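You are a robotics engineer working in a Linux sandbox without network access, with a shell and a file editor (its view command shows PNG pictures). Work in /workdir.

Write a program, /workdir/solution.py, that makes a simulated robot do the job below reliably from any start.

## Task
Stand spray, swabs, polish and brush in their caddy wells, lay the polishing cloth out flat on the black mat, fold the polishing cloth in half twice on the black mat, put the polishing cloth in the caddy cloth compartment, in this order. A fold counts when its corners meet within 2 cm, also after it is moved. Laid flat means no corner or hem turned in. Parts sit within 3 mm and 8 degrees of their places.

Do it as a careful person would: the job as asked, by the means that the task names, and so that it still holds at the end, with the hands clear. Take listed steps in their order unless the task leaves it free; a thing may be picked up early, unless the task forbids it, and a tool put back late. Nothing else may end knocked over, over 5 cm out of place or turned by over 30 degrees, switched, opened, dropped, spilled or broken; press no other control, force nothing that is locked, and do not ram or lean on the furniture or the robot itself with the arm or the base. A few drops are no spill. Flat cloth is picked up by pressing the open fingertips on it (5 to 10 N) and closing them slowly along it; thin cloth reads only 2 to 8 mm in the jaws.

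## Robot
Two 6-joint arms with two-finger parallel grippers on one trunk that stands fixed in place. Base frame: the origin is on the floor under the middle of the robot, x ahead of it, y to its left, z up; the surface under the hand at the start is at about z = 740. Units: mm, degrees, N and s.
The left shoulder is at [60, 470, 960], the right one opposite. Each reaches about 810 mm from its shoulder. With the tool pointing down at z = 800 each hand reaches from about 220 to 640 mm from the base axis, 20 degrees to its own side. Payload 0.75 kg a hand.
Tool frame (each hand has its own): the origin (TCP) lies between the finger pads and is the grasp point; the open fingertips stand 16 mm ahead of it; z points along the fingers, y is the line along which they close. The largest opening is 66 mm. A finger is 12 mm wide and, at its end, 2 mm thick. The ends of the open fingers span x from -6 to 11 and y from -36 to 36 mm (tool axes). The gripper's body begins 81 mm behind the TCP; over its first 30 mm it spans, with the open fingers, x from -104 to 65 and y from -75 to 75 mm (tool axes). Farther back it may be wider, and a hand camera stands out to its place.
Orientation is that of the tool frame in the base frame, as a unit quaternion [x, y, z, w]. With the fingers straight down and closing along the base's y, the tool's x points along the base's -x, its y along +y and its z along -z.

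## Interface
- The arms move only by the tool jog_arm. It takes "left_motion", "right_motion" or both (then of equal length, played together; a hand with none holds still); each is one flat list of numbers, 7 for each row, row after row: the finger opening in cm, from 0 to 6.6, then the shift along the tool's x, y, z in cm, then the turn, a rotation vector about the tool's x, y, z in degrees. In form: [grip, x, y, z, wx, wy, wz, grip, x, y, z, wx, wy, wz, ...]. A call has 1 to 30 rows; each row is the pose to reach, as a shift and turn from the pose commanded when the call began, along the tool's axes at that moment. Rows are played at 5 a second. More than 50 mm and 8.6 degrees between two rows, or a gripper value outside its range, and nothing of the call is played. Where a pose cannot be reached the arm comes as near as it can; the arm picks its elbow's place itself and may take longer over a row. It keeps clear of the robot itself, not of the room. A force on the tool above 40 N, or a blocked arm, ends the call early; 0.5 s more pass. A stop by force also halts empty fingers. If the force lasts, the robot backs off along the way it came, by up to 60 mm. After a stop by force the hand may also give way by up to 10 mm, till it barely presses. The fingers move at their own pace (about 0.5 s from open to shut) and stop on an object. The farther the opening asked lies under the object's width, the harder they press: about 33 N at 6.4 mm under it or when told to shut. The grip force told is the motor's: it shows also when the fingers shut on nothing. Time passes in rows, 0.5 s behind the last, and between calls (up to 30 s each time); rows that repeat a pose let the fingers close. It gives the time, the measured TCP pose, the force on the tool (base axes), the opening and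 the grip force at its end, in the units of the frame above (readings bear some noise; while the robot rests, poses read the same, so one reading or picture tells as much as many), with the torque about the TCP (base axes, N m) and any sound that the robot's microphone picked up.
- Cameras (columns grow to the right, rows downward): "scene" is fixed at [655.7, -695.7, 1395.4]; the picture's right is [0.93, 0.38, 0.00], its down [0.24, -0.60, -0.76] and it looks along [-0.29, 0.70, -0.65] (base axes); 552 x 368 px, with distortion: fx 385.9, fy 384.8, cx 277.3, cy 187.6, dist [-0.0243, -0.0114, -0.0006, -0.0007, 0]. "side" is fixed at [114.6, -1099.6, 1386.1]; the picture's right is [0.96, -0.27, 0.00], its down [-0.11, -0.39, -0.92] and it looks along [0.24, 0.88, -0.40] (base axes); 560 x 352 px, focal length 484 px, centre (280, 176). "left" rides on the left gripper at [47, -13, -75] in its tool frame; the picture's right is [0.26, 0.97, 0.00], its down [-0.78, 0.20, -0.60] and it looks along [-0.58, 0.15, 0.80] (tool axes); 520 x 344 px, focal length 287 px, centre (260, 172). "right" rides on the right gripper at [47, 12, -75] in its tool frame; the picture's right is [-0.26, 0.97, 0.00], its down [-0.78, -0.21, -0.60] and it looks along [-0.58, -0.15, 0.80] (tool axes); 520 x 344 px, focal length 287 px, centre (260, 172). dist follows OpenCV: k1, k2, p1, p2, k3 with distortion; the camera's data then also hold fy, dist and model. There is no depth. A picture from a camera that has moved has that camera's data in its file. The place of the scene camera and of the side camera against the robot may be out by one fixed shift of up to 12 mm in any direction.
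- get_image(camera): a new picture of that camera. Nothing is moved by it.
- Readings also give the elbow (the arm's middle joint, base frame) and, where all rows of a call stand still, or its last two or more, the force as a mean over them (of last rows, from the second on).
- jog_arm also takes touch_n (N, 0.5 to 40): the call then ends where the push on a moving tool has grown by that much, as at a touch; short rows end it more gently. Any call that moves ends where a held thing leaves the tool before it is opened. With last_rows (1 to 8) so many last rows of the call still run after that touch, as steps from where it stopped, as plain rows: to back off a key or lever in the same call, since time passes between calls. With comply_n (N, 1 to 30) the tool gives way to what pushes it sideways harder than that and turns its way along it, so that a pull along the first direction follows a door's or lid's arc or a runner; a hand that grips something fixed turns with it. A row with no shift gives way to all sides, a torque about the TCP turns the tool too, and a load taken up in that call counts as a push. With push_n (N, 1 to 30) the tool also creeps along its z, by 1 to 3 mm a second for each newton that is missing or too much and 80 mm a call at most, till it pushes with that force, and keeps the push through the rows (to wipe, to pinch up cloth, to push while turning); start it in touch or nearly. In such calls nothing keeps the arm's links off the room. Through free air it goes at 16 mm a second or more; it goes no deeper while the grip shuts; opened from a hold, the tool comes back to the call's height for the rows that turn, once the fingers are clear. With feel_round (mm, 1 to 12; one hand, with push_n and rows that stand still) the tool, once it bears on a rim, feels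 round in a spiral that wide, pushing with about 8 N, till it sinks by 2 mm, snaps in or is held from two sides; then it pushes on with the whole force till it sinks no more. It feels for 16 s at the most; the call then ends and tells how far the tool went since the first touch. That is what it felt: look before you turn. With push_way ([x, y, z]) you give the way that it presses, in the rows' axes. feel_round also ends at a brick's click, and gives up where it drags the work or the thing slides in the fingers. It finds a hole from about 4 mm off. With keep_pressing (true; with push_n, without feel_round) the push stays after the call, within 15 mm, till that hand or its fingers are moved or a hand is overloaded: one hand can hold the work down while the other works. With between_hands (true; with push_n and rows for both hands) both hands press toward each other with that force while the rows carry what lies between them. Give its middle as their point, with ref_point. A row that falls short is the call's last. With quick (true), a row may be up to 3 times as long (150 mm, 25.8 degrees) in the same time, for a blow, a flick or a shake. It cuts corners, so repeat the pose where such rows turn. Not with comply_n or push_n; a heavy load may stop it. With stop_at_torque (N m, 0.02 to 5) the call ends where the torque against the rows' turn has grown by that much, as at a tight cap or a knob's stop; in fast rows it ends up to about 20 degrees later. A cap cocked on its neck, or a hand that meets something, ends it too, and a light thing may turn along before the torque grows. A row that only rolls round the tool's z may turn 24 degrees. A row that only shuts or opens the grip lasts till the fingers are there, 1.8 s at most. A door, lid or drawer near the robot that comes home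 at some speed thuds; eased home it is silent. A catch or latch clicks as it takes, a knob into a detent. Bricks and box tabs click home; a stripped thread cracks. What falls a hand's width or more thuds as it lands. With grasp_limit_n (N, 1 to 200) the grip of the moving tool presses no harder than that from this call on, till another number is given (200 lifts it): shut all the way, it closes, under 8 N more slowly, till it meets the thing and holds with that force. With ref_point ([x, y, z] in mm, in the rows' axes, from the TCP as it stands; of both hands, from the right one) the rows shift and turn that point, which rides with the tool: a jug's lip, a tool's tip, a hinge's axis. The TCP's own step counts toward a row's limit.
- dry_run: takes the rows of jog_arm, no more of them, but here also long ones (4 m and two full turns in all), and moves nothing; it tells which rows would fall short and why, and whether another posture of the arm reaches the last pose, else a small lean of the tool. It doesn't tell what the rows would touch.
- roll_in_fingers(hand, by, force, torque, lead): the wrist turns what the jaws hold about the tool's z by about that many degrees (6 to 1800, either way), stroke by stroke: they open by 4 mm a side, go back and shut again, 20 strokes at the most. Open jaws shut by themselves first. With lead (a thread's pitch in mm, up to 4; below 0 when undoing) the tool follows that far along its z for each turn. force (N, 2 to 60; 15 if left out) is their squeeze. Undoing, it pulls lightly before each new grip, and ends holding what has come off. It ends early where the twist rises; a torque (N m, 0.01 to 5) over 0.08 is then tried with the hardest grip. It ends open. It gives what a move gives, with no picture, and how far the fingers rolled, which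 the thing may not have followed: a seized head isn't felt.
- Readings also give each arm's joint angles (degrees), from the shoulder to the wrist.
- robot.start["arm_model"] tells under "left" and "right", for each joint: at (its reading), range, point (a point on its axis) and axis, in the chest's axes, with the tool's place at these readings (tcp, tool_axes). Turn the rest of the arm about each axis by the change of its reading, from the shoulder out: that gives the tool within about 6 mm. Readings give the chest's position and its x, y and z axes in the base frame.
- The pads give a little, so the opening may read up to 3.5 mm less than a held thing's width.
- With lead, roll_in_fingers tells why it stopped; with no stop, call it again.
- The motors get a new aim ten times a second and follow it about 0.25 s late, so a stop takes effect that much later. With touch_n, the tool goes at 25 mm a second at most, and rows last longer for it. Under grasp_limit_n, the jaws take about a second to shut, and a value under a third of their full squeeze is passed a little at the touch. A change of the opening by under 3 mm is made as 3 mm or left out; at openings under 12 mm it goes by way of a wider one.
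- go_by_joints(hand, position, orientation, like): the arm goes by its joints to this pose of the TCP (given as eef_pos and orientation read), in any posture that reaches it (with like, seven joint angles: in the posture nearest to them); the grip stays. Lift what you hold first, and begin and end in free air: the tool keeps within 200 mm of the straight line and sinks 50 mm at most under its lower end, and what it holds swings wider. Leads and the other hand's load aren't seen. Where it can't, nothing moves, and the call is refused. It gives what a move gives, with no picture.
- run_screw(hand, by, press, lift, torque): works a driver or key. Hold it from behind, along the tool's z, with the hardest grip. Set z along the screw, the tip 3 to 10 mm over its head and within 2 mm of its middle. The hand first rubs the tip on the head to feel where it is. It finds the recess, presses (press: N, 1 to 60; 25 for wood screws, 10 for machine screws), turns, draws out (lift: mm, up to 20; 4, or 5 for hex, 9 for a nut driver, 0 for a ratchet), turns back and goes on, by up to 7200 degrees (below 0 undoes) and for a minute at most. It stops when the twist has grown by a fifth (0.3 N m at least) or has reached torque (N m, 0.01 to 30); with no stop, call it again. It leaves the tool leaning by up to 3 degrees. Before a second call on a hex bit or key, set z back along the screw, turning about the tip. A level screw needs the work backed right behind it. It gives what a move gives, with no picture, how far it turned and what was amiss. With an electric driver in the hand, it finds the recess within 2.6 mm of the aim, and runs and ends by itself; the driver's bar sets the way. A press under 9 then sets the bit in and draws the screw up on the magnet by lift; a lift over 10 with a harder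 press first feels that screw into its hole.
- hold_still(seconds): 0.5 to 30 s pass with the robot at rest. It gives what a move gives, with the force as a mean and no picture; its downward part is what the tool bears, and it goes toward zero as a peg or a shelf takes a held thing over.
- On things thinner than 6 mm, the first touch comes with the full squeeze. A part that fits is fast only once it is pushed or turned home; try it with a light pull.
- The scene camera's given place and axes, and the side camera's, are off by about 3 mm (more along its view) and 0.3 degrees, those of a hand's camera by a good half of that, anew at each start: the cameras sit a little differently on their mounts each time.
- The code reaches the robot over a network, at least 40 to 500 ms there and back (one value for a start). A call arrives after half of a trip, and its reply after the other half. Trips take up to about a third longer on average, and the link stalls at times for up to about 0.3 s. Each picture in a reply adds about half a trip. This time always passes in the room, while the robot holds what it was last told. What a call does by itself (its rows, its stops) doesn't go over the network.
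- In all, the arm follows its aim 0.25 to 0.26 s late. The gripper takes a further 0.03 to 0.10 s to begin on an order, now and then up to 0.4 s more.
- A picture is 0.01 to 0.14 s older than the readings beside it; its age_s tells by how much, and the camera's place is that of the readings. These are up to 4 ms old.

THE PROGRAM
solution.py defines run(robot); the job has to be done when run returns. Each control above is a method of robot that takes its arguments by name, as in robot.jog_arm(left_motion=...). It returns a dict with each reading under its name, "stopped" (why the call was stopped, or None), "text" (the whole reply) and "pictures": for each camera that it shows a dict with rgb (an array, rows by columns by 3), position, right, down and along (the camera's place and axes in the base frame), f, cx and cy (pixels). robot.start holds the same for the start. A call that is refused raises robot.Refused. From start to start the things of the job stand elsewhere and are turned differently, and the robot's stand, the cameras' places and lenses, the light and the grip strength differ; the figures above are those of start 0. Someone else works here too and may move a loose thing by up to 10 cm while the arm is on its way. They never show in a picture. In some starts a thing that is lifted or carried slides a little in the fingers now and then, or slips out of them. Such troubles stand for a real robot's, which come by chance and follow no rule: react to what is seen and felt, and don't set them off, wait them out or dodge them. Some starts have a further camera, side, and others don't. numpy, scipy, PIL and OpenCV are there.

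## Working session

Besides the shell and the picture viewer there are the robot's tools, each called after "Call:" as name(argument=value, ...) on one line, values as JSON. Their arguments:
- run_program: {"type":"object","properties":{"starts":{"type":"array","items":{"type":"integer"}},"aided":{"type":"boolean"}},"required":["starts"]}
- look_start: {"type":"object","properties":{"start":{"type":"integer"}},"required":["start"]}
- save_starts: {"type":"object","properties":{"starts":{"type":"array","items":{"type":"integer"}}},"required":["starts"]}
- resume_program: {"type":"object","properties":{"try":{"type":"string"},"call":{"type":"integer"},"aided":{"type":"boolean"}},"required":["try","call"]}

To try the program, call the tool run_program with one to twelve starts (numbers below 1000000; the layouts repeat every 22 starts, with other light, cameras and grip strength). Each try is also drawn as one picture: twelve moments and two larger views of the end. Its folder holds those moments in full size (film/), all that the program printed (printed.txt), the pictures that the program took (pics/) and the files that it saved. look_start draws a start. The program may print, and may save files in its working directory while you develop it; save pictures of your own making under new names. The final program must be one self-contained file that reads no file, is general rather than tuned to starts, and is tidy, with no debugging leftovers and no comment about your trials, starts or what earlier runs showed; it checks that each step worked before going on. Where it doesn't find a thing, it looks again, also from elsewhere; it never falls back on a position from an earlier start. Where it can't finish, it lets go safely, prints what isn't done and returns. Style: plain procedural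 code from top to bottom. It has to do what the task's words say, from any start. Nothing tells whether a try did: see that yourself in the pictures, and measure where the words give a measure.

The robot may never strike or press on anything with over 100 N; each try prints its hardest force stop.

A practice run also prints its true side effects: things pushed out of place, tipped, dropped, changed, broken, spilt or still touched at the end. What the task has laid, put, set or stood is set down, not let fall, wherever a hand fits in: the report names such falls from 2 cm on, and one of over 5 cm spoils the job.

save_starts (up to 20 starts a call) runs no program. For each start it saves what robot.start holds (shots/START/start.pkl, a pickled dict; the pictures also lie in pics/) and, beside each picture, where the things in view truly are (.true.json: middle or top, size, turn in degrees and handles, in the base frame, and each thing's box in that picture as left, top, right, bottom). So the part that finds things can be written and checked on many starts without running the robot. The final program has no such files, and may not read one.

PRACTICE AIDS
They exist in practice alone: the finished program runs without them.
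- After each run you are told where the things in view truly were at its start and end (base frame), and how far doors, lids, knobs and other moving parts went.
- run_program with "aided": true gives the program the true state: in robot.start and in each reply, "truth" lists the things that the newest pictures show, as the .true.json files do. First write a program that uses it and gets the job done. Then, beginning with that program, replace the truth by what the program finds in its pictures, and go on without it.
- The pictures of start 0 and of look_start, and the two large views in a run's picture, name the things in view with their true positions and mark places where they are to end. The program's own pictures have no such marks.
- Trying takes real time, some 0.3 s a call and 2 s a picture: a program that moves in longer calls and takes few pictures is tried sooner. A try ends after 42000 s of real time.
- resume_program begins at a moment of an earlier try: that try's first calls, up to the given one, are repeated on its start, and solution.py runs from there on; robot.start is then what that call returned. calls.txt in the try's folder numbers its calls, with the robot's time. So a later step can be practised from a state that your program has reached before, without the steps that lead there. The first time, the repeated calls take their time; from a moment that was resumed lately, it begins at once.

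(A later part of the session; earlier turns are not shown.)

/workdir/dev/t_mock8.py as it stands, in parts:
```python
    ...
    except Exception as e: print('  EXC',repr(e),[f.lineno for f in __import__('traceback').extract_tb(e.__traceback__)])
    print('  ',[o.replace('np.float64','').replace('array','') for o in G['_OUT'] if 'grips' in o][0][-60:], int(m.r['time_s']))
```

```bash
cd /workdir && X='hold' python dev/sum.py runs/029_start{5,14,19,20,21} | cut -c1-190; cat dev/orth2.py; df -h /workdir | tail -1
```

```text
== 029_start5 {taut=12,roll2=0.6} real 2184 
 131 - s0.34 199x279 S145,277,208,127 d63,0,29,375 h44 o0.36 D184,181,92,248,271,147 top43 | shut [2.3,2.1]; hold 2 0.04 295 ['','c0:23'];
 179 turn s0.49 216x373 S110,351,253,196 d6,27,4,25 h33 o0.49 D253,195,234,294,376,107 top24 | shut [2.2,2.4]; hold 0 0.53 295 ['c3:3','c2:7'];
 228 spread s0.88 294x298 S241,295,291,287 d3,6,4,1 h14 o0.88 D291,241,295,285,392,394 top22 |
 266 draw s0.95 297x300 S277,292,294,293 d0,3,2,3 h13 o0.94 D294,278,293,288,408,406 top22 |
 306 iron s0.98 299x307 S285,297,295,296 d7,2,1,1 h4 o0.98 D294,287,297,293,405,422 top12 |
 346 iron s0.96 304x299 S287,295,295,295 d0,1,1,1 h6 o0.95 D293,288,296,295,424,404 top15 | shut [2.2,2.3]; OOR;
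 389 fold1 s0.50 152x307 S141,301,144,291 d2,8,5,2 h2 o0.51 D6,9,297,298,302,293 top13 (5,151,3)(-1,-146,8)(-4,-152,2)(0,147,2) | TRY r [1. 1. 6.] 8.10 D3,13,260,270,270,260 top65; TRY r [-1
 485 fold2 s0.27 160x156 S142,146,158,147 d4,12,6,1 h2 o0.27 D14,17,12,5,16,19 top20 (-8,1,1)(-7,4,13)(8,-1,5)(6,-4,1) | shut [3.4];
 522 stow s0.26 154x158 S139,155,139,143 d6,7,9,4 h3 o0.26 D11,15,16,6,16,17 top25 (-4,7,5)(-5,0,20)(5,-5,10)(4,-1,5) |
== 029_start14 {taut=40,roll2=0.3} real 2678 <run_path>.Unfinished: the cloth is not folded and stowed
 94 - s0.30 161x278 S96,251,56,236 d43,18,138,1 h46 o0.32 D105,172,96,207,268,69 top47 | shut [2.8];
 131 pull s0.58 264x276 S228,140,240,274 d8,13,8,51 h20 o0.57 D214,235,110,278,274,293 top35 | shut [2.0,2.5]; hold 0 1.16 295 ['c3:3','c2:4'];
 179 spread s1.00 301x304 S286,295,293,297 d9,1,3,4 h5 o0.99 D295,280,291,290,415,401 top10 | shut [2.2,1.7];
 223 fold1 s0.53 162x305 S141,292,142,299 d12,5,13,9 h2 o0.54 D44,18,292,294,298,291 top21 (17,149,1)(13,-144,7)(-4,-149,2)(-25,144,15) | shut [2.2,2.5]; hold 1 0.10 280 ['c1:8','c0:13'];
 272 turn s0.50 169x303 S144,287,148,259 d2,11,12,15 h6 o0.50 D146,30,289,161,300,158 top25 | shut [0.0,8.1]; hold 0 0.15 295 ['',''];
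 304 spread s0.51 175x296 S136,283,149,262 d4,10,19,15 h5 o0.51 D144,28,290,160,298,159 top25 | shut [2.2,3.9]; hold 0 0.16 280 ['c1:13','c0:6'];
 354 turn s0.62 243x304 S147,297,199,230 d2,9,15,62 h27 o0.61 D262,24,295,281,302,293 top28 | shut [1.6,2.3]; hold 0 0.09 295 ['c0:6','c3:5'];
 403 spread s0.99 301x303 S286,288,293,288 d17,6,1,3 h7 o0.99 D272,291,289,272,414,379 top11 |
 431 draw s0.99 302x303 S288,288,296,285 d16,5,1,4 h9 o0.99 D272,290,291,273,414,380 top10 | LOSTl; shut [1.1,1.8]; OOR; hold 27 0.04 345 ['c0:7','c2:10'];
 481 turn s0.47 211x352 S248,344,123,171 d2,13,2,55 h34 o0.47 D234,271,249,267,331,15 top38 | shut [2.1,3.0]; hold 0 0.04 258 ['c3:17',''];
 530 turn s0.67 243x305 S133,294,239,289 d22,19,10,11 h62 o0.66 D217,114,292,254,340,289 top24 | shut [1.9,0.0]; hold 0 0.83 295 ['c0:2','c1:6'];
== 029_start19 {taut=12,roll2=0.6} real 2181 <run_path>.Unfinished: the cloth is not folded and stowed
 90 - s0.33 180x269 S144,267,185,126 d30,9,19,6 h41 o0.35 D146,174,86,218,261,113 top44 | shut [6.4];
 128 pull s0.52 227x296 S154,295,201,148 d10,36,27,24 h20 o0.52 D149,189,84,252,257,184 top41 | shut [2.2,2.9]; hold 0 0.30 295 ['','c2:10'];
 176 spread s0.84 282x310 S270,287,221,297 d21,6,2,3 h4 o0.84 D194,266,283,275,401,313 top23 |
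 215 draw s0.96 300x302 S287,294,249,291 d7,4,4,39 h5 o0.96 D237,285,295,271,415,350 top15 | shut [4.0,2.3]; hold 30 0.04 280 ['','c2:10'];
 263 turn s0.81 252x305 S248,296,224,287 d4,2,9,5 h6 o0.80 D217,224,289,268,377,333 top23 |
 292 draw s0.83 262x302 S258,296,229,283 d3,2,11,4 h4 o0.82 D223,229,283,269,375,337 top25 | shut [2.3,1.4]; hold 0 0.82 295 ['c0:6','c1:11'];
 341 spread s0.97 296x302 S279,291,279,294 d8,1,13,9 h6 o0.96 D280,275,290,284,412,386 top16 |
 382 iron s1.00 301x302 S297,296,288,297 d1,1,6,7 h4 o1.00 D285,293,294,291,414,410 top10 | shut [1.9,1.8]; OOR;
 425 fold1 s0.53 161x317 S158,297,141,293 d11,4,5,0 h10 o0.53 D12,53,296,290,281,306 top21 (2,142,10)(-28,-154,1)(23,-139,5)(2,151,19) | shut [2.5,4.5]; hold 1 0.19 280 ['c2:9','c0:14'];
 474 turn s0.98 297x302 S286,289,282,298 d4,4,10,6 h5 o0.98 D279,284,296,286,407,404 top9 |
 515 iron s0.98 300x305 S291,293,291,294 d1,0,6,0 h8 o0.97 D287,289,292,291,421,398 top10 |
== 029_start20 {taut=12,roll2=0.3} real 2368 <run_path>.Unfinished: the cloth is not folded and stowed
 91 - s0.31 171x274 S128,274,35,240 d61,9,26,5 h38 o0.34 D123,180,82,209,262,89 top41 | shut [2.2];
 129 pull s0.58 256x282 S182,161,248,256 d8,8,2,57 h21 o0.58 D180,214,83,262,270,220 top40 | LOSTr; shut [2.0,2.0]; hold 0 0.38 295 ['c3:20','c2:9'];
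 179 spread s0.98 303x300 S289,283,274,294 d5,6,5,19 h3 o0.97 D266,288,281,271,417,363 top11 |
 207 draw s0.99 303x301 S289,296,273,294 d5,4,3,21 h2 o0.99 D267,288,295,273,419,372 top10 |
 236 draw s0.99 304x300 S290,292,269,296 d5,4,4,22 h2 o0.98 D264,287,293,275,420,370 top10 | shut [2.2,2.2]; hold 31 0.05 280 ['c3:20','c2:20'];
 285 turn s0.78 240x310 S227,297,213,300 d3,8,7,5 h4 o0.76 D178,182,294,267,354,310 top18 | LOSTl; shut [2.4,2.0]; hold 0 0.97 295 ['',''];
 335 spread s0.81 251x303 S223,299,206,296 d16,9,22,13 h4 o0.80 D177,206,293,277,361,324 top25 | shut [8.4,1.8]; LOSTl; hold 0 0.13 280 ['c2:12','c3:23'];
 384 turn s0.35 283x158 S249,71,255,131 d6,3,5,65 h11 o0.36 D48,235,102,247,210,138 top37 | shut [2.0,1.8]; hold 17 0.01 258 ['c2:18',''];
 433 turn s0.96 301x301 S266,271,285,297 d6,13,21,6 h5 o0.95 D264,244,297,250,373,371 top18 | LOSTr; shut [2.2,0.0]; hold 0 1.04 295 ['c0:5','c1:10'];
 466 spread s0.96 300x297 S268,274,277,291 d8,15,21,7 h4 o0.95 D256,244,291,252,369,368 top16 | shut [4.4,2.0]; hold 2 0.06 280 ['c0:20','c1:11'];
 516 turn s0.87 275x298 S265,290,232,282 d7,5,9,24 h9 o0.86 D184,247,278,274,351,346 top25 |
== 029_start21 {taut=40,roll2=0.6} real 2010 
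 91 - s0.30 167x273 S122,240,62,234 d44,7,128,2 h38 o0.32 D118,179,88,206,255,56 top43 | shut [2.0];
 129 pull s0.58 247x291 S196,141,239,290 d7,20,7,29 h17 o0.58 D204,162,88,291,249,219 top46 | shut [1.7,1.7]; hold 0 1.25 295 ['c3:4','c2:9'];
 178 spread s0.98 302x299 S277,290,298,296 d7,6,4,1 h3 o0.98 D298,275,294,295,413,408 top9 |
 217 draw s1.00 302x301 S286,294,295,295 d7,5,4,1 h2 o0.98 D297,283,297,295,414,415 top7 | shut [0.0,1.7];
 249 fold1 s0.96 291x303 S280,292,276,295 d9,5,4,1 h5 o0.94 D275,278,295,296,406,403 top16 |
 288 draw s1.00 301x302 S288,291,295,296 d6,5,5,2 h3 o0.99 D294,286,295,295,414,414 top7 | shut [0.0,1.7];
 319 fold1 s0.96 288x305 S276,295,278,296 d9,5,4,1 h5 o0.95 D279,275,296,295,408,403 top15 |
 360 iron s0.99 305x301 S288,295,296,293 d4,4,3,1 h4 o0.99 D296,288,295,293,408,421 top6 | shut [2.0,1.7];
 404 fold1 s0.50 150x304 S140,298,141,297 d1,7,7,1 h1 o0.51 D5,10,297,297,294,300 top12 (3,147,1)(5,-150,1)(-6,-147,1)(-2,150,1) | TRY r [ 0. -1. 4.] 4.60 D20,5,249,262,248,263 top64;
 471 fold2 s0.27 169x157 S152,145,148,144 d3,6,20,4 h7 o0.28 D41,4,14,27,15,30 top21 (-16,7,2)(-1,7,2)(-1,3,1)(18,-17,3) | shut [2.6];
 509 stow s0.27 168x163 S146,127,161,143 d6,1,35,7 h7 o0.27 D44,4,24,22,23,20 top30 (-15,17,9)(1,-1,9)(-3,-2,8)(16,-15,8) |
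"""orth2.py out cols half scale run:call ... : enhanced top-down picture from the 4 hand pictures before that call"""
import sys,glob,re,cv2,numpy as np
sys.path.insert(0,'/workdir/dev'); from replay import *
G={'dbg':lambda *a:0}; exec(open('/workdir/src/a_core.py').read()+open('/workdir/src/c_see.py').read(),G)
out,cols,half,scale=sys.argv[1:5]; half=float(half); scale=float(scale); tiles=[]; cache={}
for a in sys.argv[5:]:
    name,calls=a.split(':'); d='/workdir/runs/'+name.replace('_','_start',1)
    for call in map(int,calls.split(',')):
        vs=list(views_of(d,G,('left','right'),span=(call-16,call)))[-4:]
        t=next((v[3]['polishing cloth'] for v in vs if 'polishing cloth' in v[3]),None)
        c=np.array(t['centre'][:2]) if t else G['frame']('mat')[:2]
        grid=G['table_grid'](c,(half,half),1/scale)[::-1,::-1]; acc=0; ws=0
        for _,v,_,_ in vs:
            px=G['project'](v,G['at'](grid,742)); w=G['sample'](cv2.distanceTransform(np.pad(v.free,1).astype(np.uint8),cv2.DIST_L2,3)[1:-1,1:-1],px).clip(0,40)**2
            im=np.stack([G['sample'](v.rgb[...,k],px) for k in (2,1,0)],-1); m_=(G['sample'](G['cloth_colour'](v),px)>0.5)&(w>0)
            if m_.sum()>100:
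                L=im.mean(2); bg=cv2.GaussianBlur(L*m_,(0,0),25*scale)/(cv2.GaussianBlur(m_*1.0,(0,0),25*scale)+1e-6); e=np.clip(170+(L/(bg+1)-1)*500,40,255); im=np.where(m_[...,None],np.stack([e,e*0.9,e*0.7],-1),im*0.6)
            acc=acc+im*w[...,None]; ws=ws+w
        im=np.ascontiguousarray((acc/(ws[...,None]+1e-6)).astype(np.uint8))
        for i,p in enumerate(t['own_corners'] if t else []):
            q=(int((c[1]+half-p[1])*scale),int((c[0]+half-p[0])*scale)); cv2.circle(im,q,2,(0,0,255),-1); cv2.putText(im,f'{i}:{p[2]-740:.0f}',q,0,0.4,(0,0,255),1)
        cv2.putText(im,f"{name} {call} {t and t['lies_open']}",(4,14),0,0.5,(0,255,255),1); tiles.append(im)
cols=int(cols); tiles+=[tiles[0]*0]*(-len(tiles)%cols)
cv2.imwrite(out,np.vstack([np.hstack(tiles[i:i+cols]) for i in range(0,len(tiles),cols)]))
/dev/vda        252G  5.7G   76G   7% /
```

```bash
cd /workdir && python dev/orth2.py view/a.png 4 190 1.0 029_19:90,128,176,215 029_20:91,129,179,236 029_14:94,131,179,403 2>&1 | tail -3
```

```text
(no output)
```

View /workdir/view/a.png

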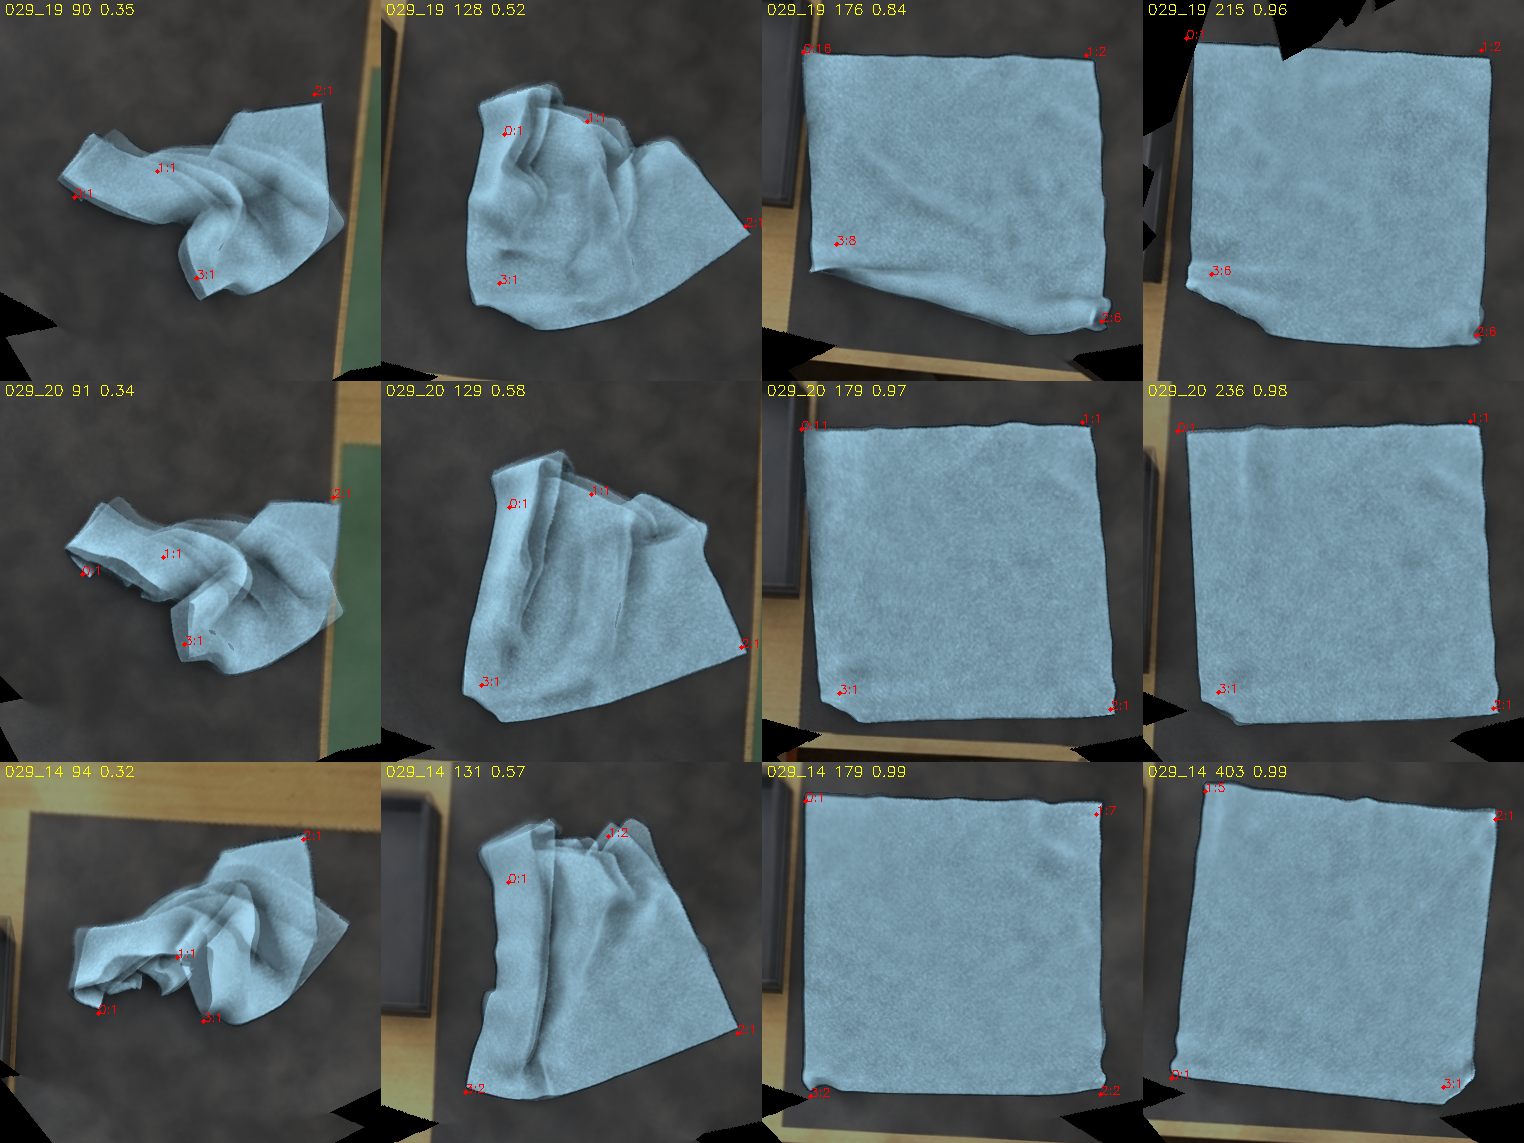

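```bash
cd /workdir
for d in runs/03[0-3]_*; do grep -h -A400 -m1 "SEE pull" $d/dbg.txt | grep -m3 -E "\] corners|\] hold|SEE spread" | sed -E 's/np.float64//g; s/array\([^)]*\)//g; s/\[[0-9]+ t[0-9]+\]//; s/\|.*//; s/[(),]//g' | tr '\n' ' ' | cut -c1-210 | sed "s/^/${d:5} /"; echo; done | grep -v '^$'
```

```text
030_start1  corners [ 0.91 'c2:5'  0.83 'c3:4'  0.11 ''  0.09 'c1:3']  hold 0 1.20 295 ['c3:4' 'c2:5']  SEE spread s0.97 303x296 S284288280292 d71046 h6 o0.96 D280281292294417394 top12  
030_start10  corners [ 0.86 'c2:1'  0.76 'c3:3'  0.18 ''  0.12 '']  hold 0 1.04 295 ['c3:3' 'c2:1']  SEE spread s0.97 294x303 S277289280296 d10736 h2 o0.96 D278275289295411393 top12  
030_start11  corners [ 0.91 'c3:4'  0.78 'c2:4'  0.11 ''  0.11 ''  0.1 '']  hold 0 1.13 295 ['c3:4' 'c2:4']  SEE spread s0.96 300x305 S279275274297 d1541110 h6 o0.95 D266279278295403387 top19  
030_start13  corners [ 0.94 'c2:4'  0.82 'c3:1'  0.38 'c1:5'  0.26 ''  0.1 '']  hold 0 1.21 295 ['c3:1' 'c2:4']  SEE spread s0.96 298x301 S283290264293 d89513 h7 o0.95 D261280290293414381 top22  
030_start17  corners [ 0.89 'c2:7'  0.76 'c3:3'  0.17 ''  0.15 ''  0.07 'c1:22']  hold 0 1.06 295 ['c3:3' 'c2:7']  SEE spread s0.99 301x300 S288288290293 d6644 h4 o0.98 D291285287293418399 top10  
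030_start2  corners [ 0.92 'c3:2'  0.91 'c2:5'  0.17 ''  0.11 '']  hold 0 1.31 295 ['c3:2' 'c2:5']  SEE spread s0.97 299x300 S262289294294 d14846 h3 o0.96 D294259289294403400 top19  
030_start3  corners [ 0.83 'c2:4'  0.75 'c3:4'  0.45 ''  0.13 '']  hold 0 0.97 295 ['c3:4' 'c2:4']  SEE spread s0.97 300x300 S282287282296 d10832 h5 o0.95 D281278288295414394 top12  
030_start4  corners [ 0.95 'c2:2'  0.75 'c3:2'  0.22 ''  0.18 '']  hold 0 1.12 295 ['c3:2' 'c2:2']  SEE spread s0.99 302x301 S289286294291 d7545 h6 o0.98 D293287287295418404 top11  
030_start6  corners [ 0.83 'c2:5'  0.8 'c3:2'  0.16 ''  0.13 '']  hold 0 1.05 295 ['c3:2' 'c2:5']  SEE spread s0.96 295x302 S263291283293 d145411 h7 o0.94 D282256290294400394 top16  
030_start7  corners [ 0.91 'c2:4'  0.8 'c3:4'  0.11 '']  hold 0 1.15 295 ['c3:4' 'c2:4']  SEE spread s0.98 301x301 S286284292293 d8843 h5 o0.97 D292283284294415399 top13  
030_start8  corners [ 0.8 'c3:0'  0.52 'c2:5'  0.49 ''  0.21 ''  0.2 '']  hold 0 0.67 295 ['c3:0' 'c2:5']  SEE spread s0.94 294x301 S273291260292 d138319 h4 o0.95 D261275292292413378 top23  
030_start9  corners [ 0.93 'c2:11'  0.81 'c3:5'  0.11 '']  hold 0 1.16 295 ['c3:5' 'c2:11']  SEE spread s0.96 294x301 S280294272295 d131412 h2 o0.95 D269275292294409389 top20  
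031_start23  corners [ 0.93 'c2:4'  0.85 'c3:3'  0.13 ''  0.08 'c1:6']  hold 0 1.25 295 ['c3:3' 'c2:4']  SEE spread s0.97 300x299 S274290282297 d13856 h5 o0.95 D281273289296411395 top12  
031_start25  corners [ 0.84 'c3:4'  0.82 'c2:4'  0.36 ''  0.24 '']  hold 0 1.08 295 ['c3:4' 'c2:4']  SEE spread s0.96 295x301 S275287280297 d10834 h3 o0.95 D280273288296411393 top12  
031_start26  corners [ 0.89 'c3:3'  0.86 'c2:1'  0.22 ''  0.17 '']  hold 0 1.19 295 ['c3:3' 'c2:1']  SEE spread s0.96 295x299 S270291283295 d10737 h7 o0.95 D281267289296408394 top13  
031_start28  corners [ 0.62 'c3:2'  0.61 'c2:2'  0.18 ''  0.12 ''  0.1 '']  hold 0 0.60 295 ['c3:2' 'c2:2']  SEE spread s0.96 297x300 S274290285294 d13335 h5 o0.96 D283272288294408397 top16  
031_start29  corners [ 0.94 'c2:3'  0.76 'c3:4'  0.23 '']  hold 0 1.13 295 ['c3:4' 'c2:3']  SEE spread s0.95 293x301 S277285282297 d7544 h4 o0.94 D281274285297411392 top14  
031_start30  corners [ 0.8 'c3:0'  0.45 ''  0.3 'c2:6'  0.14 '']  hold 0 0.38 295 ['c3:0' 'c2:6']  SEE spread s0.93 290x302 S273292261296 d13934 h3 o0.92 D261273293296411383 top22  
031_start32  corners [ 0.92 'c2:1'  0.83 'c3:4'  0.15 ''  0.15 ''  0.05 'c1:6']  hold 0 1.20 295 ['c3:4' 'c2:1']  SEE spread s0.93 290x303 S276290257296 d16842 h3 o0.92 D256276289295411378 top23  
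031_start33  corners [ 0.87 'c3:3'  0.73 'c2:5'  0.15 ''  0.14 ''  0.11 '']  hold 0 1.00 295 ['c3:3' 'c2:5']  SEE spread s0.96 296x300 S274287283297 d9547 h2 o0.96 D282271287296410393 top13  
031_start35  corners [ 0.91 'c3:2'  0.88 'c2:4'  0.52 'c1:4'  0.26 ''  0.11 '']  hold 0 1.27 295 ['c3:2' 'c2:4']  SEE spread s0.96 295x300 S275287279294 d11837 h4 o0.95 D280276287295410393 top13  
031_start37  corners [ 0.97 'c3:4'  0.87 'c2:5'  0.34 ''  0.13 ''  0.1 '']  hold 0 1.33 295 ['c3:4' 'c2:5']  SEE spread s0.96 292x301 S275287283295 d8633 h4 o0.96 D282273288296410395 top13  
031_start39  corners [ 0.92 'c2:8'  0.77 'c3:4'  0.2 ''  0.11 ''  0.1 '']  hold 0 1.11 295 ['c3:4' 'c2:8']  SEE spread s0.96 293x302 S273286283297 d12543 h5 o0.95 D280270286295406393 top12  
031_start40  corners [ 0.91 'c2:4'  0.77 'c3:0'  0.14 ''  0.12 '']  hold 0 1.11 295 ['c3:0' 'c2:4']  SEE spread s0.94 287x301 S261292273293 d12939 h3 o0.93 D271260292291399389 top19  
032_start23  corners [ 0.92 'c2:4'  0.84 'c3:3'  0.11 '']  hold 0 1.23 295 ['c3:3' 'c2:4']  SEE spread s0.96 297x301 S266290283296 d12748 h4 o0.95 D283264289295404396 top19  
032_start25  corners [ 0.88 'c2:4'  0.85 'c3:4'  0.36 ''  0.21 '']  hold 0 1.17 295 ['c3:4' 'c2:4']  SEE spread s0.96 296x302 S278290269294 d146311 h2 o0.95 D267276289295412385 top21  
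032_start26  corners [ 0.82 'c2:0'  0.71 'c3:4'  0.31 ''  0.2 '']  hold 0 0.91 295 ['c3:4' 'c2:0']  SEE spread s0.96 298x299 S273289283293 d14636 h7 o0.96 D282271288293407395 top16  
032_start28  corners [ 0.81 'c2:3'  0.79 'c3:1'  0.2 ''  0.19 '']  hold 0 1.02 295 ['c3:1' 'c2:3']  SEE spread s0.95 294x301 S278291263295 d135413 h5 o0.94 D263276290295411383 top23  
032_start29  corners [ 0.88 'c2:4'  0.8 'c3:4'  0.27 '']  hold 0 1.12 295 ['c3:4' 'c2:4']  SEE spread s0.89 275x305 S257288259296 d13532 h8 o0.88 D258256286294397377 top23  
032_start30  corners [ 0.93 'c3:0'  0.36 'c2:5'  0.35 '']  hold 0 0.54 295 ['c3:0' 'c2:5']  SEE spread s0.95 293x300 S269288283297 d7735 h5 o0.95 D283268289297408395 top13  
032_start32  corners [ 0.81 'c2:2'  0.78 'c3:5'  0.26 ''  0.16 '']  hold 0 1.02 295 ['c3:5' 'c2:2']  SEE spread s0.96 295x300 S273286284296 d9836 h3 o0.95 D281272287297410394 top13  
032_start33  corners [ 0.96 'c3:2'  0.8 'c2:6'  0.23 ''  0.13 ''  0.12 '']  hold 0 1.20 295 ['c3:2' 'c2:6']  SEE spread s0.96 296x300 S274286285298 d9733 h3 o0.95 D284271287297410395 top13  
032_start35  corners [ 0.97 'c3:2'  0.89 'c2:4'  0.34 'c1:3'  0.28 ''  0.13 ''  0.12 '']  hold 0 1.37 295 ['c3:2' 'c2:4']  SEE spread s0.96 295x300 S274288283296 d9747 h3 o0.96 D283275289296411396 top12  
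032_start37  corners [ 0.99 'c3:2'  0.87 'c2:4'  0.21 ''  0.13 '']  hold 0 1.36 295 ['c3:2' 'c2:4']  SEE spread s0.96 293x301 S277288282298 d7635 h3 o0.96 D281275288297410396 top12  
032_start39  corners [ 0.94 'c3:5'  0.91 'c2:8'  0.12 ''  0.11 ''  0.06 'c1:24']  hold 0 1.34 295 ['c3:5' 'c2:8']  SEE spread s0.97 296x302 S280286282295 d11544 h4 o0.96 D280276286297412394 top12  
032_start40  corners [ 0.9 'c2:4'  0.79 'c3:0'  0.14 ''  0.12 '']  hold 0 1.12 295 ['c3:0' 'c2:4']  SEE spread s0.93 287x300 S267291268292 d14845 h5 o0.92 D266266290290402384 top21  
033_start23  corners [ 0.96 'c3:3'  0.93 'c2:4'  0.09 'c1:6']  hold 0 1.43 295 ['c3:3' 'c2:4']  SEE spread s0.96 298x300 S270289288296 d9847 h5 o0.96 D285268290297409397 top14  
033_start25  corners [ 0.93 'c3:4'  0.82 'c2:4'  0.45 ''  0.28 '']  hold 0 1.20 295 ['c3:4' 'c2:4']  SEE spread s0.97 297x302 S277288284294 d14546 h3 o0.97 D284275288295411396 top14  
033_start26  corners [ 0.91 'c3:3'  0.82 'c2:2'  0.29 ''  0.21 ''  0.11 '']  hold 0 1.18 295 ['c3:3' 'c2:2']  SEE spread s0.95 294x299 S266287286293 d10739 h8 o0.95 D283265288295406394 top13  
033_start28  corners [ 0.94 'c3:0'  0.6 'c2:2'  0.14 ''  0.13 ''  0.06 'c1:13']  hold 0 0.89 295 ['c3:0' 'c2:2']  SEE spread s0.96 294x301 S278289282294 d11624 h5 o0.97 D280275289296411396 top11  
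033_start29  corners [ 0.88 'c2:4'  0.77 'c3:3'  0.21 '']  hold 0 1.08 295 ['c3:3' 'c2:4']  SEE spread s0.95 293x298 S271287279296 d10747 h4 o0.94 D278268286298407392 top13  
033_start30  corners [ 0.97 'c3:1'  0.42 ''  0.33 'c2:5'  0.14 '']  hold 0 0.51 295 ['c3:1' 'c2:5']  SEE spread s0.93 284x303 S267286274297 d4746 h5 o0.92 D274268287297408389 top16  
033_start33  corners [ 0.89 'c2:6'  0.75 'c3:4'  0.1 '']  hold 0 1.04 295 ['c3:4' 'c2:6']  SEE spread s0.96 295x300 S273286281297 d10746 h3 o0.96 D281270286296409392 top13  
033_start35  corners [ 0.93 'c2:4'  0.92 'c3:3'  0.44 'c1:4'  0.29 ''  0.1 ''  0.1 '']  hold 0 1.37 295 ['c3:3' 'c2:4']  SEE spread s0.97 296x301 S276291276294 d129310 h5 o0.96 D274275292296412393 top18  
033_start37  corners [ 0.85 'c2:4'  0.79 'c3:3'  0.35 ''  0.17 '']  hold 0 1.06 295 ['c3:3' 'c2:4']  SEE spread s0.95 291x304 S274290275295 d96310 h3 o0.95 D274272290295411389 top14  
033_start39  corners [ 0.9 'c2:7'  0.89 'c3:5'  0.19 ''  0.11 ''  0.1 ''  0.06 'c1:21']  hold 0 1.27 295 ['c3:5' 'c2:7']  SEE spread s0.97 298x299 S277289284296 d12744 h3 o0.96 D282274288297410396 top12  
033_start40  corners [ 0.87 'c2:5'  0.77 'c3:0'  0.11 ''  0.1 ''  0.1 ''  0.07 'c1:20']  hold 0 1.08 295 ['c3:0' 'c2:5']  SEE spread s0.95 289x301 S271288282291 d8552 h6 o0.93 D281270289291406393 top16  
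```

```bash
cd /workdir && grep -l "seated" runs/*/dbg.txt | wc -l; grep -h "seated" runs/*/dbg.txt | wc -l; grep "RETRY" runs/*/dbg.txt | cut -c1-60,150-330; grep -c "blocked" runs/*/dbg.txt | grep -v ':0' | wc -l; grep "shifts.*None" runs/*/dbg.txt | cut -c1-150; cat runs/033_start23/printed.txt | head -20; ls runs/033_start23 | head -20
```

```text
130
337
runs/009_start22/dbg.txt:[134 t178] RETRY polish None None {w': 44.0, 'tilt': 0, 'foot_top_z': [740.0, 814.0]}
runs/009_start22/dbg.txt:[147 t190] RETRY polish None None {w': 44.0, 'tilt': 0, 'foot_top_z': [740.0, 814.0]}
runs/009_start22/dbg.txt:[160 t202] RETRY polish None None {w': 44.0, 'tilt': 0, 'foot_top_z': [740.0, 814.0]}
runs/009_start22/dbg.txt:[173 t214] RETRY polish None None {w': 44.0, 'tilt': 0, 'foot_top_z': [740.0, 814.0]}
runs/009_start22/dbg.txt:[186 t227] RETRY polish None None {w': 44.0, 'tilt': 0, 'foot_top_z': [740.0, 814.0]}
runs/009_start22/dbg.txt:[199 t239] RETRY polish None None {w': 44.0, 'tilt': 0, 'foot_top_z': [740.0, 814.0]}
runs/009_start4/dbg.txt:[117 t147] RETRY polish None None {'': 154.0, 'tilt': 0, 'foot_top_z': [740.0, 814.0]}
runs/009_start4/dbg.txt:[130 t161] RETRY polish None None {'': 154.0, 'tilt': 0, 'foot_top_z': [740.0, 814.0]}
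runs/009_start4/dbg.txt:[143 t176] RETRY polish None None {'': 154.0, 'tilt': 0, 'foot_top_z': [740.0, 814.0]}
runs/009_start4/dbg.txt:[156 t191] RETRY polish None None {'': 154.0, 'tilt': 0, 'foot_top_z': [740.0, 814.0]}
runs/009_start4/dbg.txt:[169 t206] RETRY polish None None {'': 154.0, 'tilt': 0, 'foot_top_z': [740.0, 814.0]}
runs/009_start4/dbg.txt:[182 t221] RETRY polish None None {'': 154.0, 'tilt': 0, 'foot_top_z': [740.0, 814.0]}
runs/009_start7/dbg.txt:[118 t178] RETRY swabs None None {'n26.0, 'tilt': 0, 'foot_top_z': [740.0, 822.0]}
runs/009_start7/dbg.txt:[147 t231] RETRY swabs None None {'n26.0, 'tilt': 0, 'foot_top_z': [740.0, 822.0]}
runs/009_start7/dbg.txt:[176 t285] RETRY swabs None None {'n26.0, 'tilt': 0, 'foot_top_z': [740.0, 822.0]}
runs/009_start7/dbg.txt:[205 t340] RETRY swabs None None {'n26.0, 'tilt': 0, 'foot_top_z': [740.0, 822.0]}
runs/009_start7/dbg.txt:[234 t396] RETRY swabs False False {-126.0, 'tilt': 0, 'foot_top_z': [740.0, 822.0]}
runs/009_start7/dbg.txt:[263 t448] RETRY swabs None None {'n26.0, 'tilt': 0, 'foot_top_z': [740.0, 822.0]}
runs/010_start8/dbg.txt:[70 t96] RETRY spray (array([-2.1, -0, 795.0], 'size': [32.0, 32.0, 102.0], 'yaw': -171.0, 'tilt': 0, 'foot_top_z': [744.0, 846.0]}
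runs/010_start8/dbg.txt:[126 t166] RETRY spray (array([-0.1,8.0, 795.0], 'size': [32.0, 32.0, 102.0], 'yaw': -170.0, 'tilt': 0, 'foot_top_z': [744.0, 846.0]}
runs/010_start8/dbg.txt:[183 t222] RETRY spray (array([-0.2,8.0, 795.0], 'size': [32.0, 32.0, 102.0], 'yaw': -169.0, 'tilt': 0, 'foot_top_z': [744.0, 846.0]}
runs/027_start17/dbg.txt:[78 t84] RETRY polish (array([ 0.4,34.0, 778.0], 'size': [24.0, 24.0, 74.0], 'yaw': -90.0, 'tilt': 90, 'foot_top_z': [761.0, 794.0]}
runs/027_start17/dbg.txt:[118 t122] RETRY polish None None {w': -56.0, 'tilt': 92, 'foot_top_z': [760.0, 795.0]}
runs/027_start17/dbg.txt:[133 t136] RETRY polish False Falseyaw': -56.0, 'tilt': 92, 'foot_top_z': [760.0, 795.0]}
runs/027_start17/dbg.txt:[148 t152] RETRY polish False Falseyaw': -56.0, 'tilt': 92, 'foot_top_z': [760.0, 795.0]}
runs/027_start17/dbg.txt:[163 t167] RETRY polish False Falseyaw': -56.0, 'tilt': 92, 'foot_top_z': [760.0, 795.0]}
runs/027_start17/dbg.txt:[178 t183] RETRY polish False Falseyaw': -56.0, 'tilt': 92, 'foot_top_z': [760.0, 795.0]}
runs/031_start32/dbg.txt:[79 t90] RETRY spray (array([-0.8, .0, 795.0], 'size': [32.0, 32.0, 102.0], 'yaw': -29.0, 'tilt': 0, 'foot_top_z': [744.0, 846.0]}
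runs/032_start23/dbg.txt:[52 t63] RETRY spray (array([-3.1, 3.0, 791.0], 'size': [32.0, 32.0, 102.0], 'yaw': -143.0, 'tilt': 0, 'foot_top_z': [740.0, 842.0]}
runs/032_start25/dbg.txt:[97 t144] RETRY spray (array([-2.4,32.0, 791.0], 'size': [32.0, 32.0, 102.0], 'yaw': -114.0, 'tilt': 0, 'foot_top_z': [740.0, 842.0]}
runs/032_start32/dbg.txt:[50 t62] RETRY spray (array([-0.6, .0, 791.0], 'size': [32.0, 32.0, 102.0], 'yaw': -76.0, 'tilt': 0, 'foot_top_z': [740.0, 842.0]}
runs/032_start32/dbg.txt:[77 t91] RETRY spray (array([ 0.7, .0, 791.0], 'size': [32.0, 32.0, 102.0], 'yaw': -81.0, 'tilt': 0, 'foot_top_z': [740.0, 842.0]}
runs/032_start32/dbg.txt:[131 t148] RETRY spray (array([-2.526.0, 795.0], 'size': [32.0, 32.0, 102.0], 'yaw': -39.0, 'tilt': 0, 'foot_top_z': [744.0, 846.0]}
runs/032_start32/dbg.txt:[148 t168] RETRY spray None None {'': -39.0, 'tilt': 0, 'foot_top_z': [744.0, 846.0]}
runs/033_start32/dbg.txt:[79 t90] RETRY spray (array([ 0.1, .0, 795.0], 'size': [32.0, 32.0, 102.0], 'yaw': -28.0, 'tilt': 0, 'foot_top_z': [744.0, 846.0]}
runs/033_start32/dbg.txt:[131 t146] RETRY spray (array([-0.128.0, 795.0], 'size': [32.0, 32.0, 102.0], 'yaw': -16.0, 'tilt': 0, 'foot_top_z': [744.0, 846.0]}
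runs/033_start32/dbg.txt:[148 t166] RETRY spray None None {'': -16.0, 'tilt': 0, 'foot_top_z': [744.0, 846.0]}
runs/033_start32/dbg.txt:[199 t220] RETRY spray (array([ 0. 28.0, 795.0], 'size': [32.0, 32.0, 102.0], 'yaw': -6.0, 'tilt': 0, 'foot_top_z': [744.0, 846.0]}
runs/033_start32/dbg.txt:[253 t278] RETRY spray (array([-2.630.0, 795.0], 'size': [32.0, 32.0, 102.0], 'yaw': 6.0, 'tilt': 0, 'foot_top_z': [744.0, 846.0]}
runs/033_start32/dbg.txt:[305 t340] RETRY spray (array([-0.131.0, 795.0], 'size': [32.0, 32.0, 102.0], 'yaw': 15.0, 'tilt': 0, 'foot_top_z': [744.0, 846.0]}
83
runs/020_start19/dbg.txt:[213 t245] shifts {'right': None}
runs/020_start19/dbg.txt:[228 t265] shifts {'right': None}
runs/020_start19/dbg.txt:[401 t528] shifts {'right': None}
runs/020_start19/dbg.txt:[540 t732] shifts {'left': None, 'right': array([-0.1, -5. ])}
runs/020_start2/dbg.txt:[312 t378] shifts {'right': None}
runs/020_start9/dbg.txt:[382 t596] shifts {'left': array([0.4, 0.9]), 'right': None}
calls.txt
cp_0.pkl
cp_1.pkl
cp_2.pkl
cp_3.pkl
cp_4.pkl
cp_5.pkl
cp_6.pkl
cp_7.pkl
dbg.txt
film
film.png
log.pkl
pics
printed.txt
solution.py
```

```bash
cd /workdir && for r in 032_start23 032_start25 032_start32; do echo == $r; awk '/SEE -/{exit} {print}' runs/$r/dbg.txt | grep -v -E "search|sight|variant|caddy" | sed -E "s/\{'name': '[a-z ]*', //g; s/'size': \[[^]]*\], //g; s/ +/ /g" | cut -c1-215 | head -34; done
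```

```text
== 032_start23
[48 t58] grip spray 30.00 [-2.2 1.1 -0.7] 23.70
[49 t58] REPLY stopped in row 3 (left hand): the held thing left the tool; the commanded pose is now the measured one []
[52 t63] RETRY spray (array([-3.1, 0. , 63.3]), array([ 0., -0., -1.])) False 'centre': [338.0, 233.0, 791.0], 'yaw': -143.0, 'tilt': 0, 'foot_top_z': [740.0, 842.0]}
[77 t89] grip spray 30.00 [-0.3 0.6 -0.4] 24.00
[83 t96] held spray [-0.9 0.1 65.8] [ -0.8 -0.5 -57. ] 0.98 1 [0, 19, 9] off [-1.3 -1.8 19.1] 'centre': [597.0, 364.0, 837.0], 'yaw': -106.0, 'tilt': 1, 'foot_top_z': [786.0, 888.0]}
[86 t99] held spray [-1.3 0.1 65.6] [ -0.8 -0.4 -57. ] 1.00 1 [0, 16, 7] off [-2.5 0.7 7.9] 'centre': [595.0, 367.0, 826.0], 'yaw': -106.0, 'tilt': 0, 'foot_top_z': [775.0, 877.0]}
[89 t101] held spray [-1.4 -0.1 65.6] [ -0.9 -0.5 -57. ] 0.98 1 [0, 16, 12] off [ 2.2 -0.2 7.7] 'centre': [599.0, 366.0, 826.0], 'yaw': -106.0, 'tilt': 1, 'foot_top_z': [775.0, 877.0]}
[95 t107] blocked [2.8 0.1 0.8] [0.9, -0.2, 2.5]
[96 t107] REPLY stopped in row 8 (left hand): it sank and bears again, or is held from two sides; the commanded pose is now the measured one ['the left tool went since the first touch: [-1.3, 0.3, -20.6]']
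[96 t115] sunk [ 1.4 0.2 -23.2] [-11.1, 1.5, -1.2]
[98 t117] home [ 1.7 0.2 -23.4] [-7.5, 1.6, 4.6] 'centre': [598.0, 366.0, 795.0], 'yaw': -105.0, 'tilt': 1, 'foot_top_z': [744.0, 847.0]}
[103 t123] seated spray [-0.4 0. -0.1] 0.77 0.48 'centre': [597.0, 366.0, 795.0], 'yaw': -105.0, 'tilt': 0, 'foot_top_z': [744.0, 846.0]} [517.0, 272.0, 753.0]
[116 t139] grip swabs 24.40 [-1.1 -0.3 -1.4] 24.20
[123 t147] held swabs [-1.1 0.1 61.5] [ -0.8 -0.5 -57. ] 0.97 1 [0, 9, 14] off [ 2.1 -0.3 29.3] 'centre': [550.0, 369.0, 836.0], 'yaw': 77.0, 'tilt': 0, 'foot_top_z': [795.0, 878.0]}
[127 t150] held swabs [-1.2 0.4 62.2] [ -0.9 -0.5 -57. ] 1.00 1 [0, 9, 9] off [ 0.3 0.5 13.5] 'centre': [547.0, 370.0, 821.0], 'yaw': 77.0, 'tilt': 1, 'foot_top_z': [779.0, 862.0]}
[132 t154] held swabs [-0.9 0.2 61.9] [ -1.1 -0.5 -57. ] 0.94 1 [0, 9, 11] off [-0.7 -1.6 3.9] 'centre': [547.0, 368.0, 811.0], 'yaw': 77.0, 'tilt': 1, 'foot_top_z': [769.0, 852.0]}
[138 t160] sunk [ 0.2 0.1 -11.4] [2.1, -0.8, 3.2]
[143 t165] home [ 1.1 0.3 -23. ] [3.2, -0.9, 12.0] 'centre': [548.0, 370.0, 785.0], 'yaw': 76.0, 'tilt': 0, 'foot_top_z': [744.0, 826.0]}
[148 t172] seated swabs [-0.1 -0.2 0.5] 0.55 0.72 'centre': [548.0, 370.0, 785.0], 'yaw': 76.0, 'tilt': 0, 'foot_top_z': [744.0, 826.0]} [517.0, 272.0, 753.0]
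== 032_start25
[48 t69] grip spray 29.80 [-0.9 2.1 -2.9] 30.00
[53 t76] held spray [-4.3 -0.6 61.2] [ -0.5 1.2 -57. ] 1.00 1 [0, 25, 14] off [ 5.1 -3.2 35.4] 'centre': [541.0, 416.0, 854.0], 'yaw': -67.0, 'tilt': 2, 'foot_top_z': [803.0, 905.0]}
[58 t81] held spray [-3.9 -0.8 61.6] [ -0.8 1.2 -57. ] 1.00 1 [0, 17, 12] off [ 2.5 -0.5 16.2] 'centre': [537.0, 417.0, 835.0], 'yaw': -67.0, 'tilt': 2, 'foot_top_z': [783.0, 886.0]}
[64 t88] held spray [-3.9 -0.8 61.6] [ -0.7 1.3 -57. ] 1.00 1 [0, 12, 10] off [-2.6 0.7 0.2] 'centre': [533.0, 418.0, 819.0], 'yaw': -67.0, 'tilt': 1, 'foot_top_z': [767.0, 870.0]}
[69 t95] blocked [ 5.6 0.4 -4.9] [13.9, 1.1, 10.2]
[70 t95] REPLY stopped in row 8 (left hand): it sank and bears again, or is held from two sides; the commanded pose is now the measured one ['the left tool went since the first touch: [4.0, 0.2, -9.4]']
[70 t107] sunk [ 9.7 0.4 -14.4] [-0.1, -1.1, 3.1]
[72 t109] held spray [ 6. -0.4 62.6] [-12. 0.2 -55.7] 0.78 13 [0, 18, 7] off [-10.9 1.1 20.9] 'centre': [535.0, 418.0, 841.0], 'yaw': -70.0, 'tilt': 12, 'foot_top_z': [787.0, 895.0]}
[97 t144] RETRY spray (array([-2.4, -0.2, 61.1]), array([ 0., 0., -1.])) False 'centre': [479.0, 132.0, 791.0], 'yaw': -114.0, 'tilt': 0, 'foot_top_z': [740.0, 842.0]}
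[119 t173] grip spray 29.40 [-1.7 1.8 -1.8] 29.30
[124 t180] held spray [-1.9 0.2 63.4] [ -1.2 0.3 -57. ] 1.00 1 [0, 24, 13] off [ 0.6 0.7 34.3] 'centre': [536.0, 419.0, 853.0], 'yaw': -72.0, 'tilt': 1, 'foot_top_z': [802.0, 904.0]}
[129 t186] held spray [-1.2 -0.5 64. ] [ -1.3 0.3 -57. ] 0.96 1 [0, 20, 13] off [ 1.4 -0.7 16.4] 'centre': [535.0, 417.0, 835.0], 'yaw': -72.0, 'tilt': 2, 'foot_top_z': [784.0, 887.0]}
[135 t192] held spray [-0.9 -0. 64.5] [ -1.3 0.4 -57. ] 0.96 1 [0, 14, 6] off [-2. 0.3 0.5] 'centre': [533.0, 418.0, 819.0], 'yaw': -72.0, 'tilt': 1, 'foot_top_z': [768.0, 870.0]}
[140 t199] sunk [ 1. -0. -14.1] [1.6, -0.6, 2.8]
[144 t203] home [ 2.2 -0.4 -24.9] [-2.6, 0.0, 9.5] 'centre': [537.0, 417.0, 795.0], 'yaw': -72.0, 'tilt': 0, 'foot_top_z': [744.0, 846.0]}
[149 t212] seated spray [ 0.3 0.4 -0.2] 0.77 0.52 'centre': [536.0, 418.0, 795.0], 'yaw': -72.0, 'tilt': 0, 'foot_top_z': [744.0, 846.0]} [471.0, 312.0, 753.0]
== 032_start32
[46 t57] grip spray 30.00 [ 1.3 1.8 -0.9] 21.30
[50 t62] RETRY spray (array([-0.6, -0.1, 63.1]), array([-0., 0., -1.])) False 'centre': [402.0, 55.0, 791.0], 'yaw': -76.0, 'tilt': 0, 'foot_top_z': [740.0, 842.0]}
[73 t86] grip spray 30.00 [1.5 0.7 0.4] 21.30
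[77 t91] RETRY spray (array([ 0.7, -0.2, 64.4]), array([-0., 0., -1.])) False 'centre': [400.0, 66.0, 791.0], 'yaw': -81.0, 'tilt': 0, 'foot_top_z': [740.0, 842.0]}
[100 t116] grip spray 30.00 [-0.2 2.9 -2.3] 21.00
[107 t124] held spray [-1. 0.1 63.9] [ -1.3 0.3 -57. ] 0.98 1 [0, 22, 10] off [ 0.4 -0.2 29.4] 'centre': [561.0, 326.0, 847.0], 'yaw': -38.0, 'tilt': 1, 'foot_top_z': [795.0, 898.0]}
[111 t127] held spray [-1.1 0.4 64.7] [ -1.7 0.2 -57. ] 0.98 1 [0, 19, 11] off [ 1. -0.1 13.2] 'centre': [560.0, 326.0, 831.0], 'yaw': -38.0, 'tilt': 1, 'foot_top_z': [780.0, 882.0]}
[116 t131] held spray [-1.2 0.4 65. ] [ -2. 0.3 -57. ] 0.95 1 [0, 16, 9] off [ 1.7 -0.2 5.8] 'centre': [560.0, 326.0, 824.0], 'yaw': -38.0, 'tilt': 1, 'foot_top_z': [772.0, 875.0]}
[123 t138] blocked [-0.5 -0.6 -9.6] [-2.4, -0.4, 3.0]
[124 t140] sunk [ 2.4 -0.7 -23.6] [-4.1, 2.0, 10.6]
[126 t142] home [ 2.8 -0.6 -23.9] [-8.0, 2.3, 19.6] 'centre': [561.0, 325.0, 795.0], 'yaw': -39.0, 'tilt': 0, 'foot_top_z': [744.0, 846.0]}
[131 t148] seated spray [0.7 0.4 0.9] 0.77 0.00 'centre': [561.0, 326.0, 795.0], 'yaw': -39.0, 'tilt': 0, 'foot_top_z': [744.0, 846.0]} [475.0, 235.0, 753.0]
[131 t148] RETRY spray (array([-2.5, -0. , 61.7]), array([ 0., 0., -1.])) True 'centre': [561.0, 326.0, 795.0], 'yaw': -39.0, 'tilt': 0, 'foot_top_z': [744.0, 846.0]}
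[148 t168] RETRY spray None None 'centre': [561.0, 326.0, 795.0], 'yaw': -39.0, 'tilt': 0, 'foot_top_z': [744.0, 846.0]}
[170 t193] grip spray 30.00 [-0.8 -0.1 -1.3] 21.40
[175 t197] held spray [-4.3 -0.1 60.8] [ 3.9 0.7 -56.9] 0.95 1 [0, 26, 12] off [ 7.2 -1.9 37. ] 'centre': [560.0, 326.0, 855.0], 'yaw': -29.0, 'tilt': 6, 'foot_top_z': [802.0, 908.0]}
[182 t203] held spray [-4. 0.1 59.1] [ 4.8 0.5 -56.8] 1.00 1 [0, 13, 10] off [-2.3 0.6 12.4] 'centre': [555.0, 327.0, 830.0], 'yaw': -29.0, 'tilt': 1, 'foot_top_z': [778.0, 881.0]}
[187 t207] cal left [0, 12, 2] [0, 15, 22] 2.72 False
[187 t207] held spray [-2. -0. 59.6] [ 4.6 0.6 -56.8] 1.00 1 [0, 12, 2] off [-1.1 -0.5 3.1] 'centre': [558.0, 326.0, 821.0], 'yaw': -29.0, 'tilt': 1, 'foot_top_z': [770.0, 872.0]}
[193 t213] blocked [ 1.8 -0.3 -3.4] [-4.8, 0.7, 13.7]
[194 t213] REPLY stopped in row 8 (left hand): it sank and bears again, or is held from two sides; the commanded pose is now the measured one ['the left tool went since the first touch: [-2.3, 1.5, -20.1]']
[194 t218] sunk [ -0.6 1.1 -23. ] [3.2, -1.2, 3.8]
[196 t220] home [ 0.5 0.5 -22.6] [-8.0, 2.0, 4.5] 'centre': [560.0, 327.0, 796.0], 'yaw': -29.0, 'tilt': 4, 'foot_top_z': [744.0, 848.0]}
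[201 t226] seated spray [-0.5 0.3 -2.4] 0.77 0.23 'centre': [558.0, 328.0, 795.0], 'yaw': -29.0, 'tilt': 0, 'foot_top_z': [744.0, 846.0]} [474.0, 235.0, 753.0]
[212 t239] grip swabs 24.60 [-1. 0.9 -2.6] 21.30
[217 t246] held swabs [ 6.2 0.7 58.4] [ -8.3 0.3 -56.4] 0.94 1 [0, 13, 16] off [ 0.6 -0.5 35.2] 'centre': [509.0, 332.0, 842.0], 'yaw': -79.0, 'tilt': 1, 'foot_top_z': [801.0, 883.0]}
[222 t251] held swabs [ 6.4 0.6 58.6] [ -8.7 0.6 -56.3] 0.82 1 [0, 8, 11] off [ 0.8 0. 11.6] 'centre': [508.0, 333.0, 818.0], 'yaw': -79.0, 'tilt': 1, 'foot_top_z': [777.0, 860.0]}
[226 t254] cal left [0, 9, 5] [0, 15, 24] 0.79 False
[226 t254] held swabs [ 6.7 -0.2 59.1] [ -8.9 0.9 -56.3] 0.73 1 [0, 9, 5] off [-0.6 -1.1 3.2] 'centre': [507.0, 332.0, 810.0], 'yaw': -80.0, 'tilt': 2, 'foot_top_z': [769.0, 852.0]}
[232 t260] sunk [ 0.3 -0.4 -12.4] [0.2, 0.0, 3.1]
[237 t264] home [ 1.7 -0.6 -23. ] [-2.8, 0.6, 12.0] 'centre': [509.0, 332.0, 785.0], 'yaw': -80.0, 'tilt': 1, 'foot_top_z': [744.0, 826.0]}
[242 t271] cal left [0, 24, 14] [7, 60, 72] 0.20 False
[242 t271] seated swabs [0.2 0.5 1.8] 0.64 0.62 'centre': [509.0, 333.0, 785.0], 'yaw': -80.0, 'tilt': 0, 'foot_top_z': [744.0, 826.0]} [474.0, 235.0, 753.0]
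```

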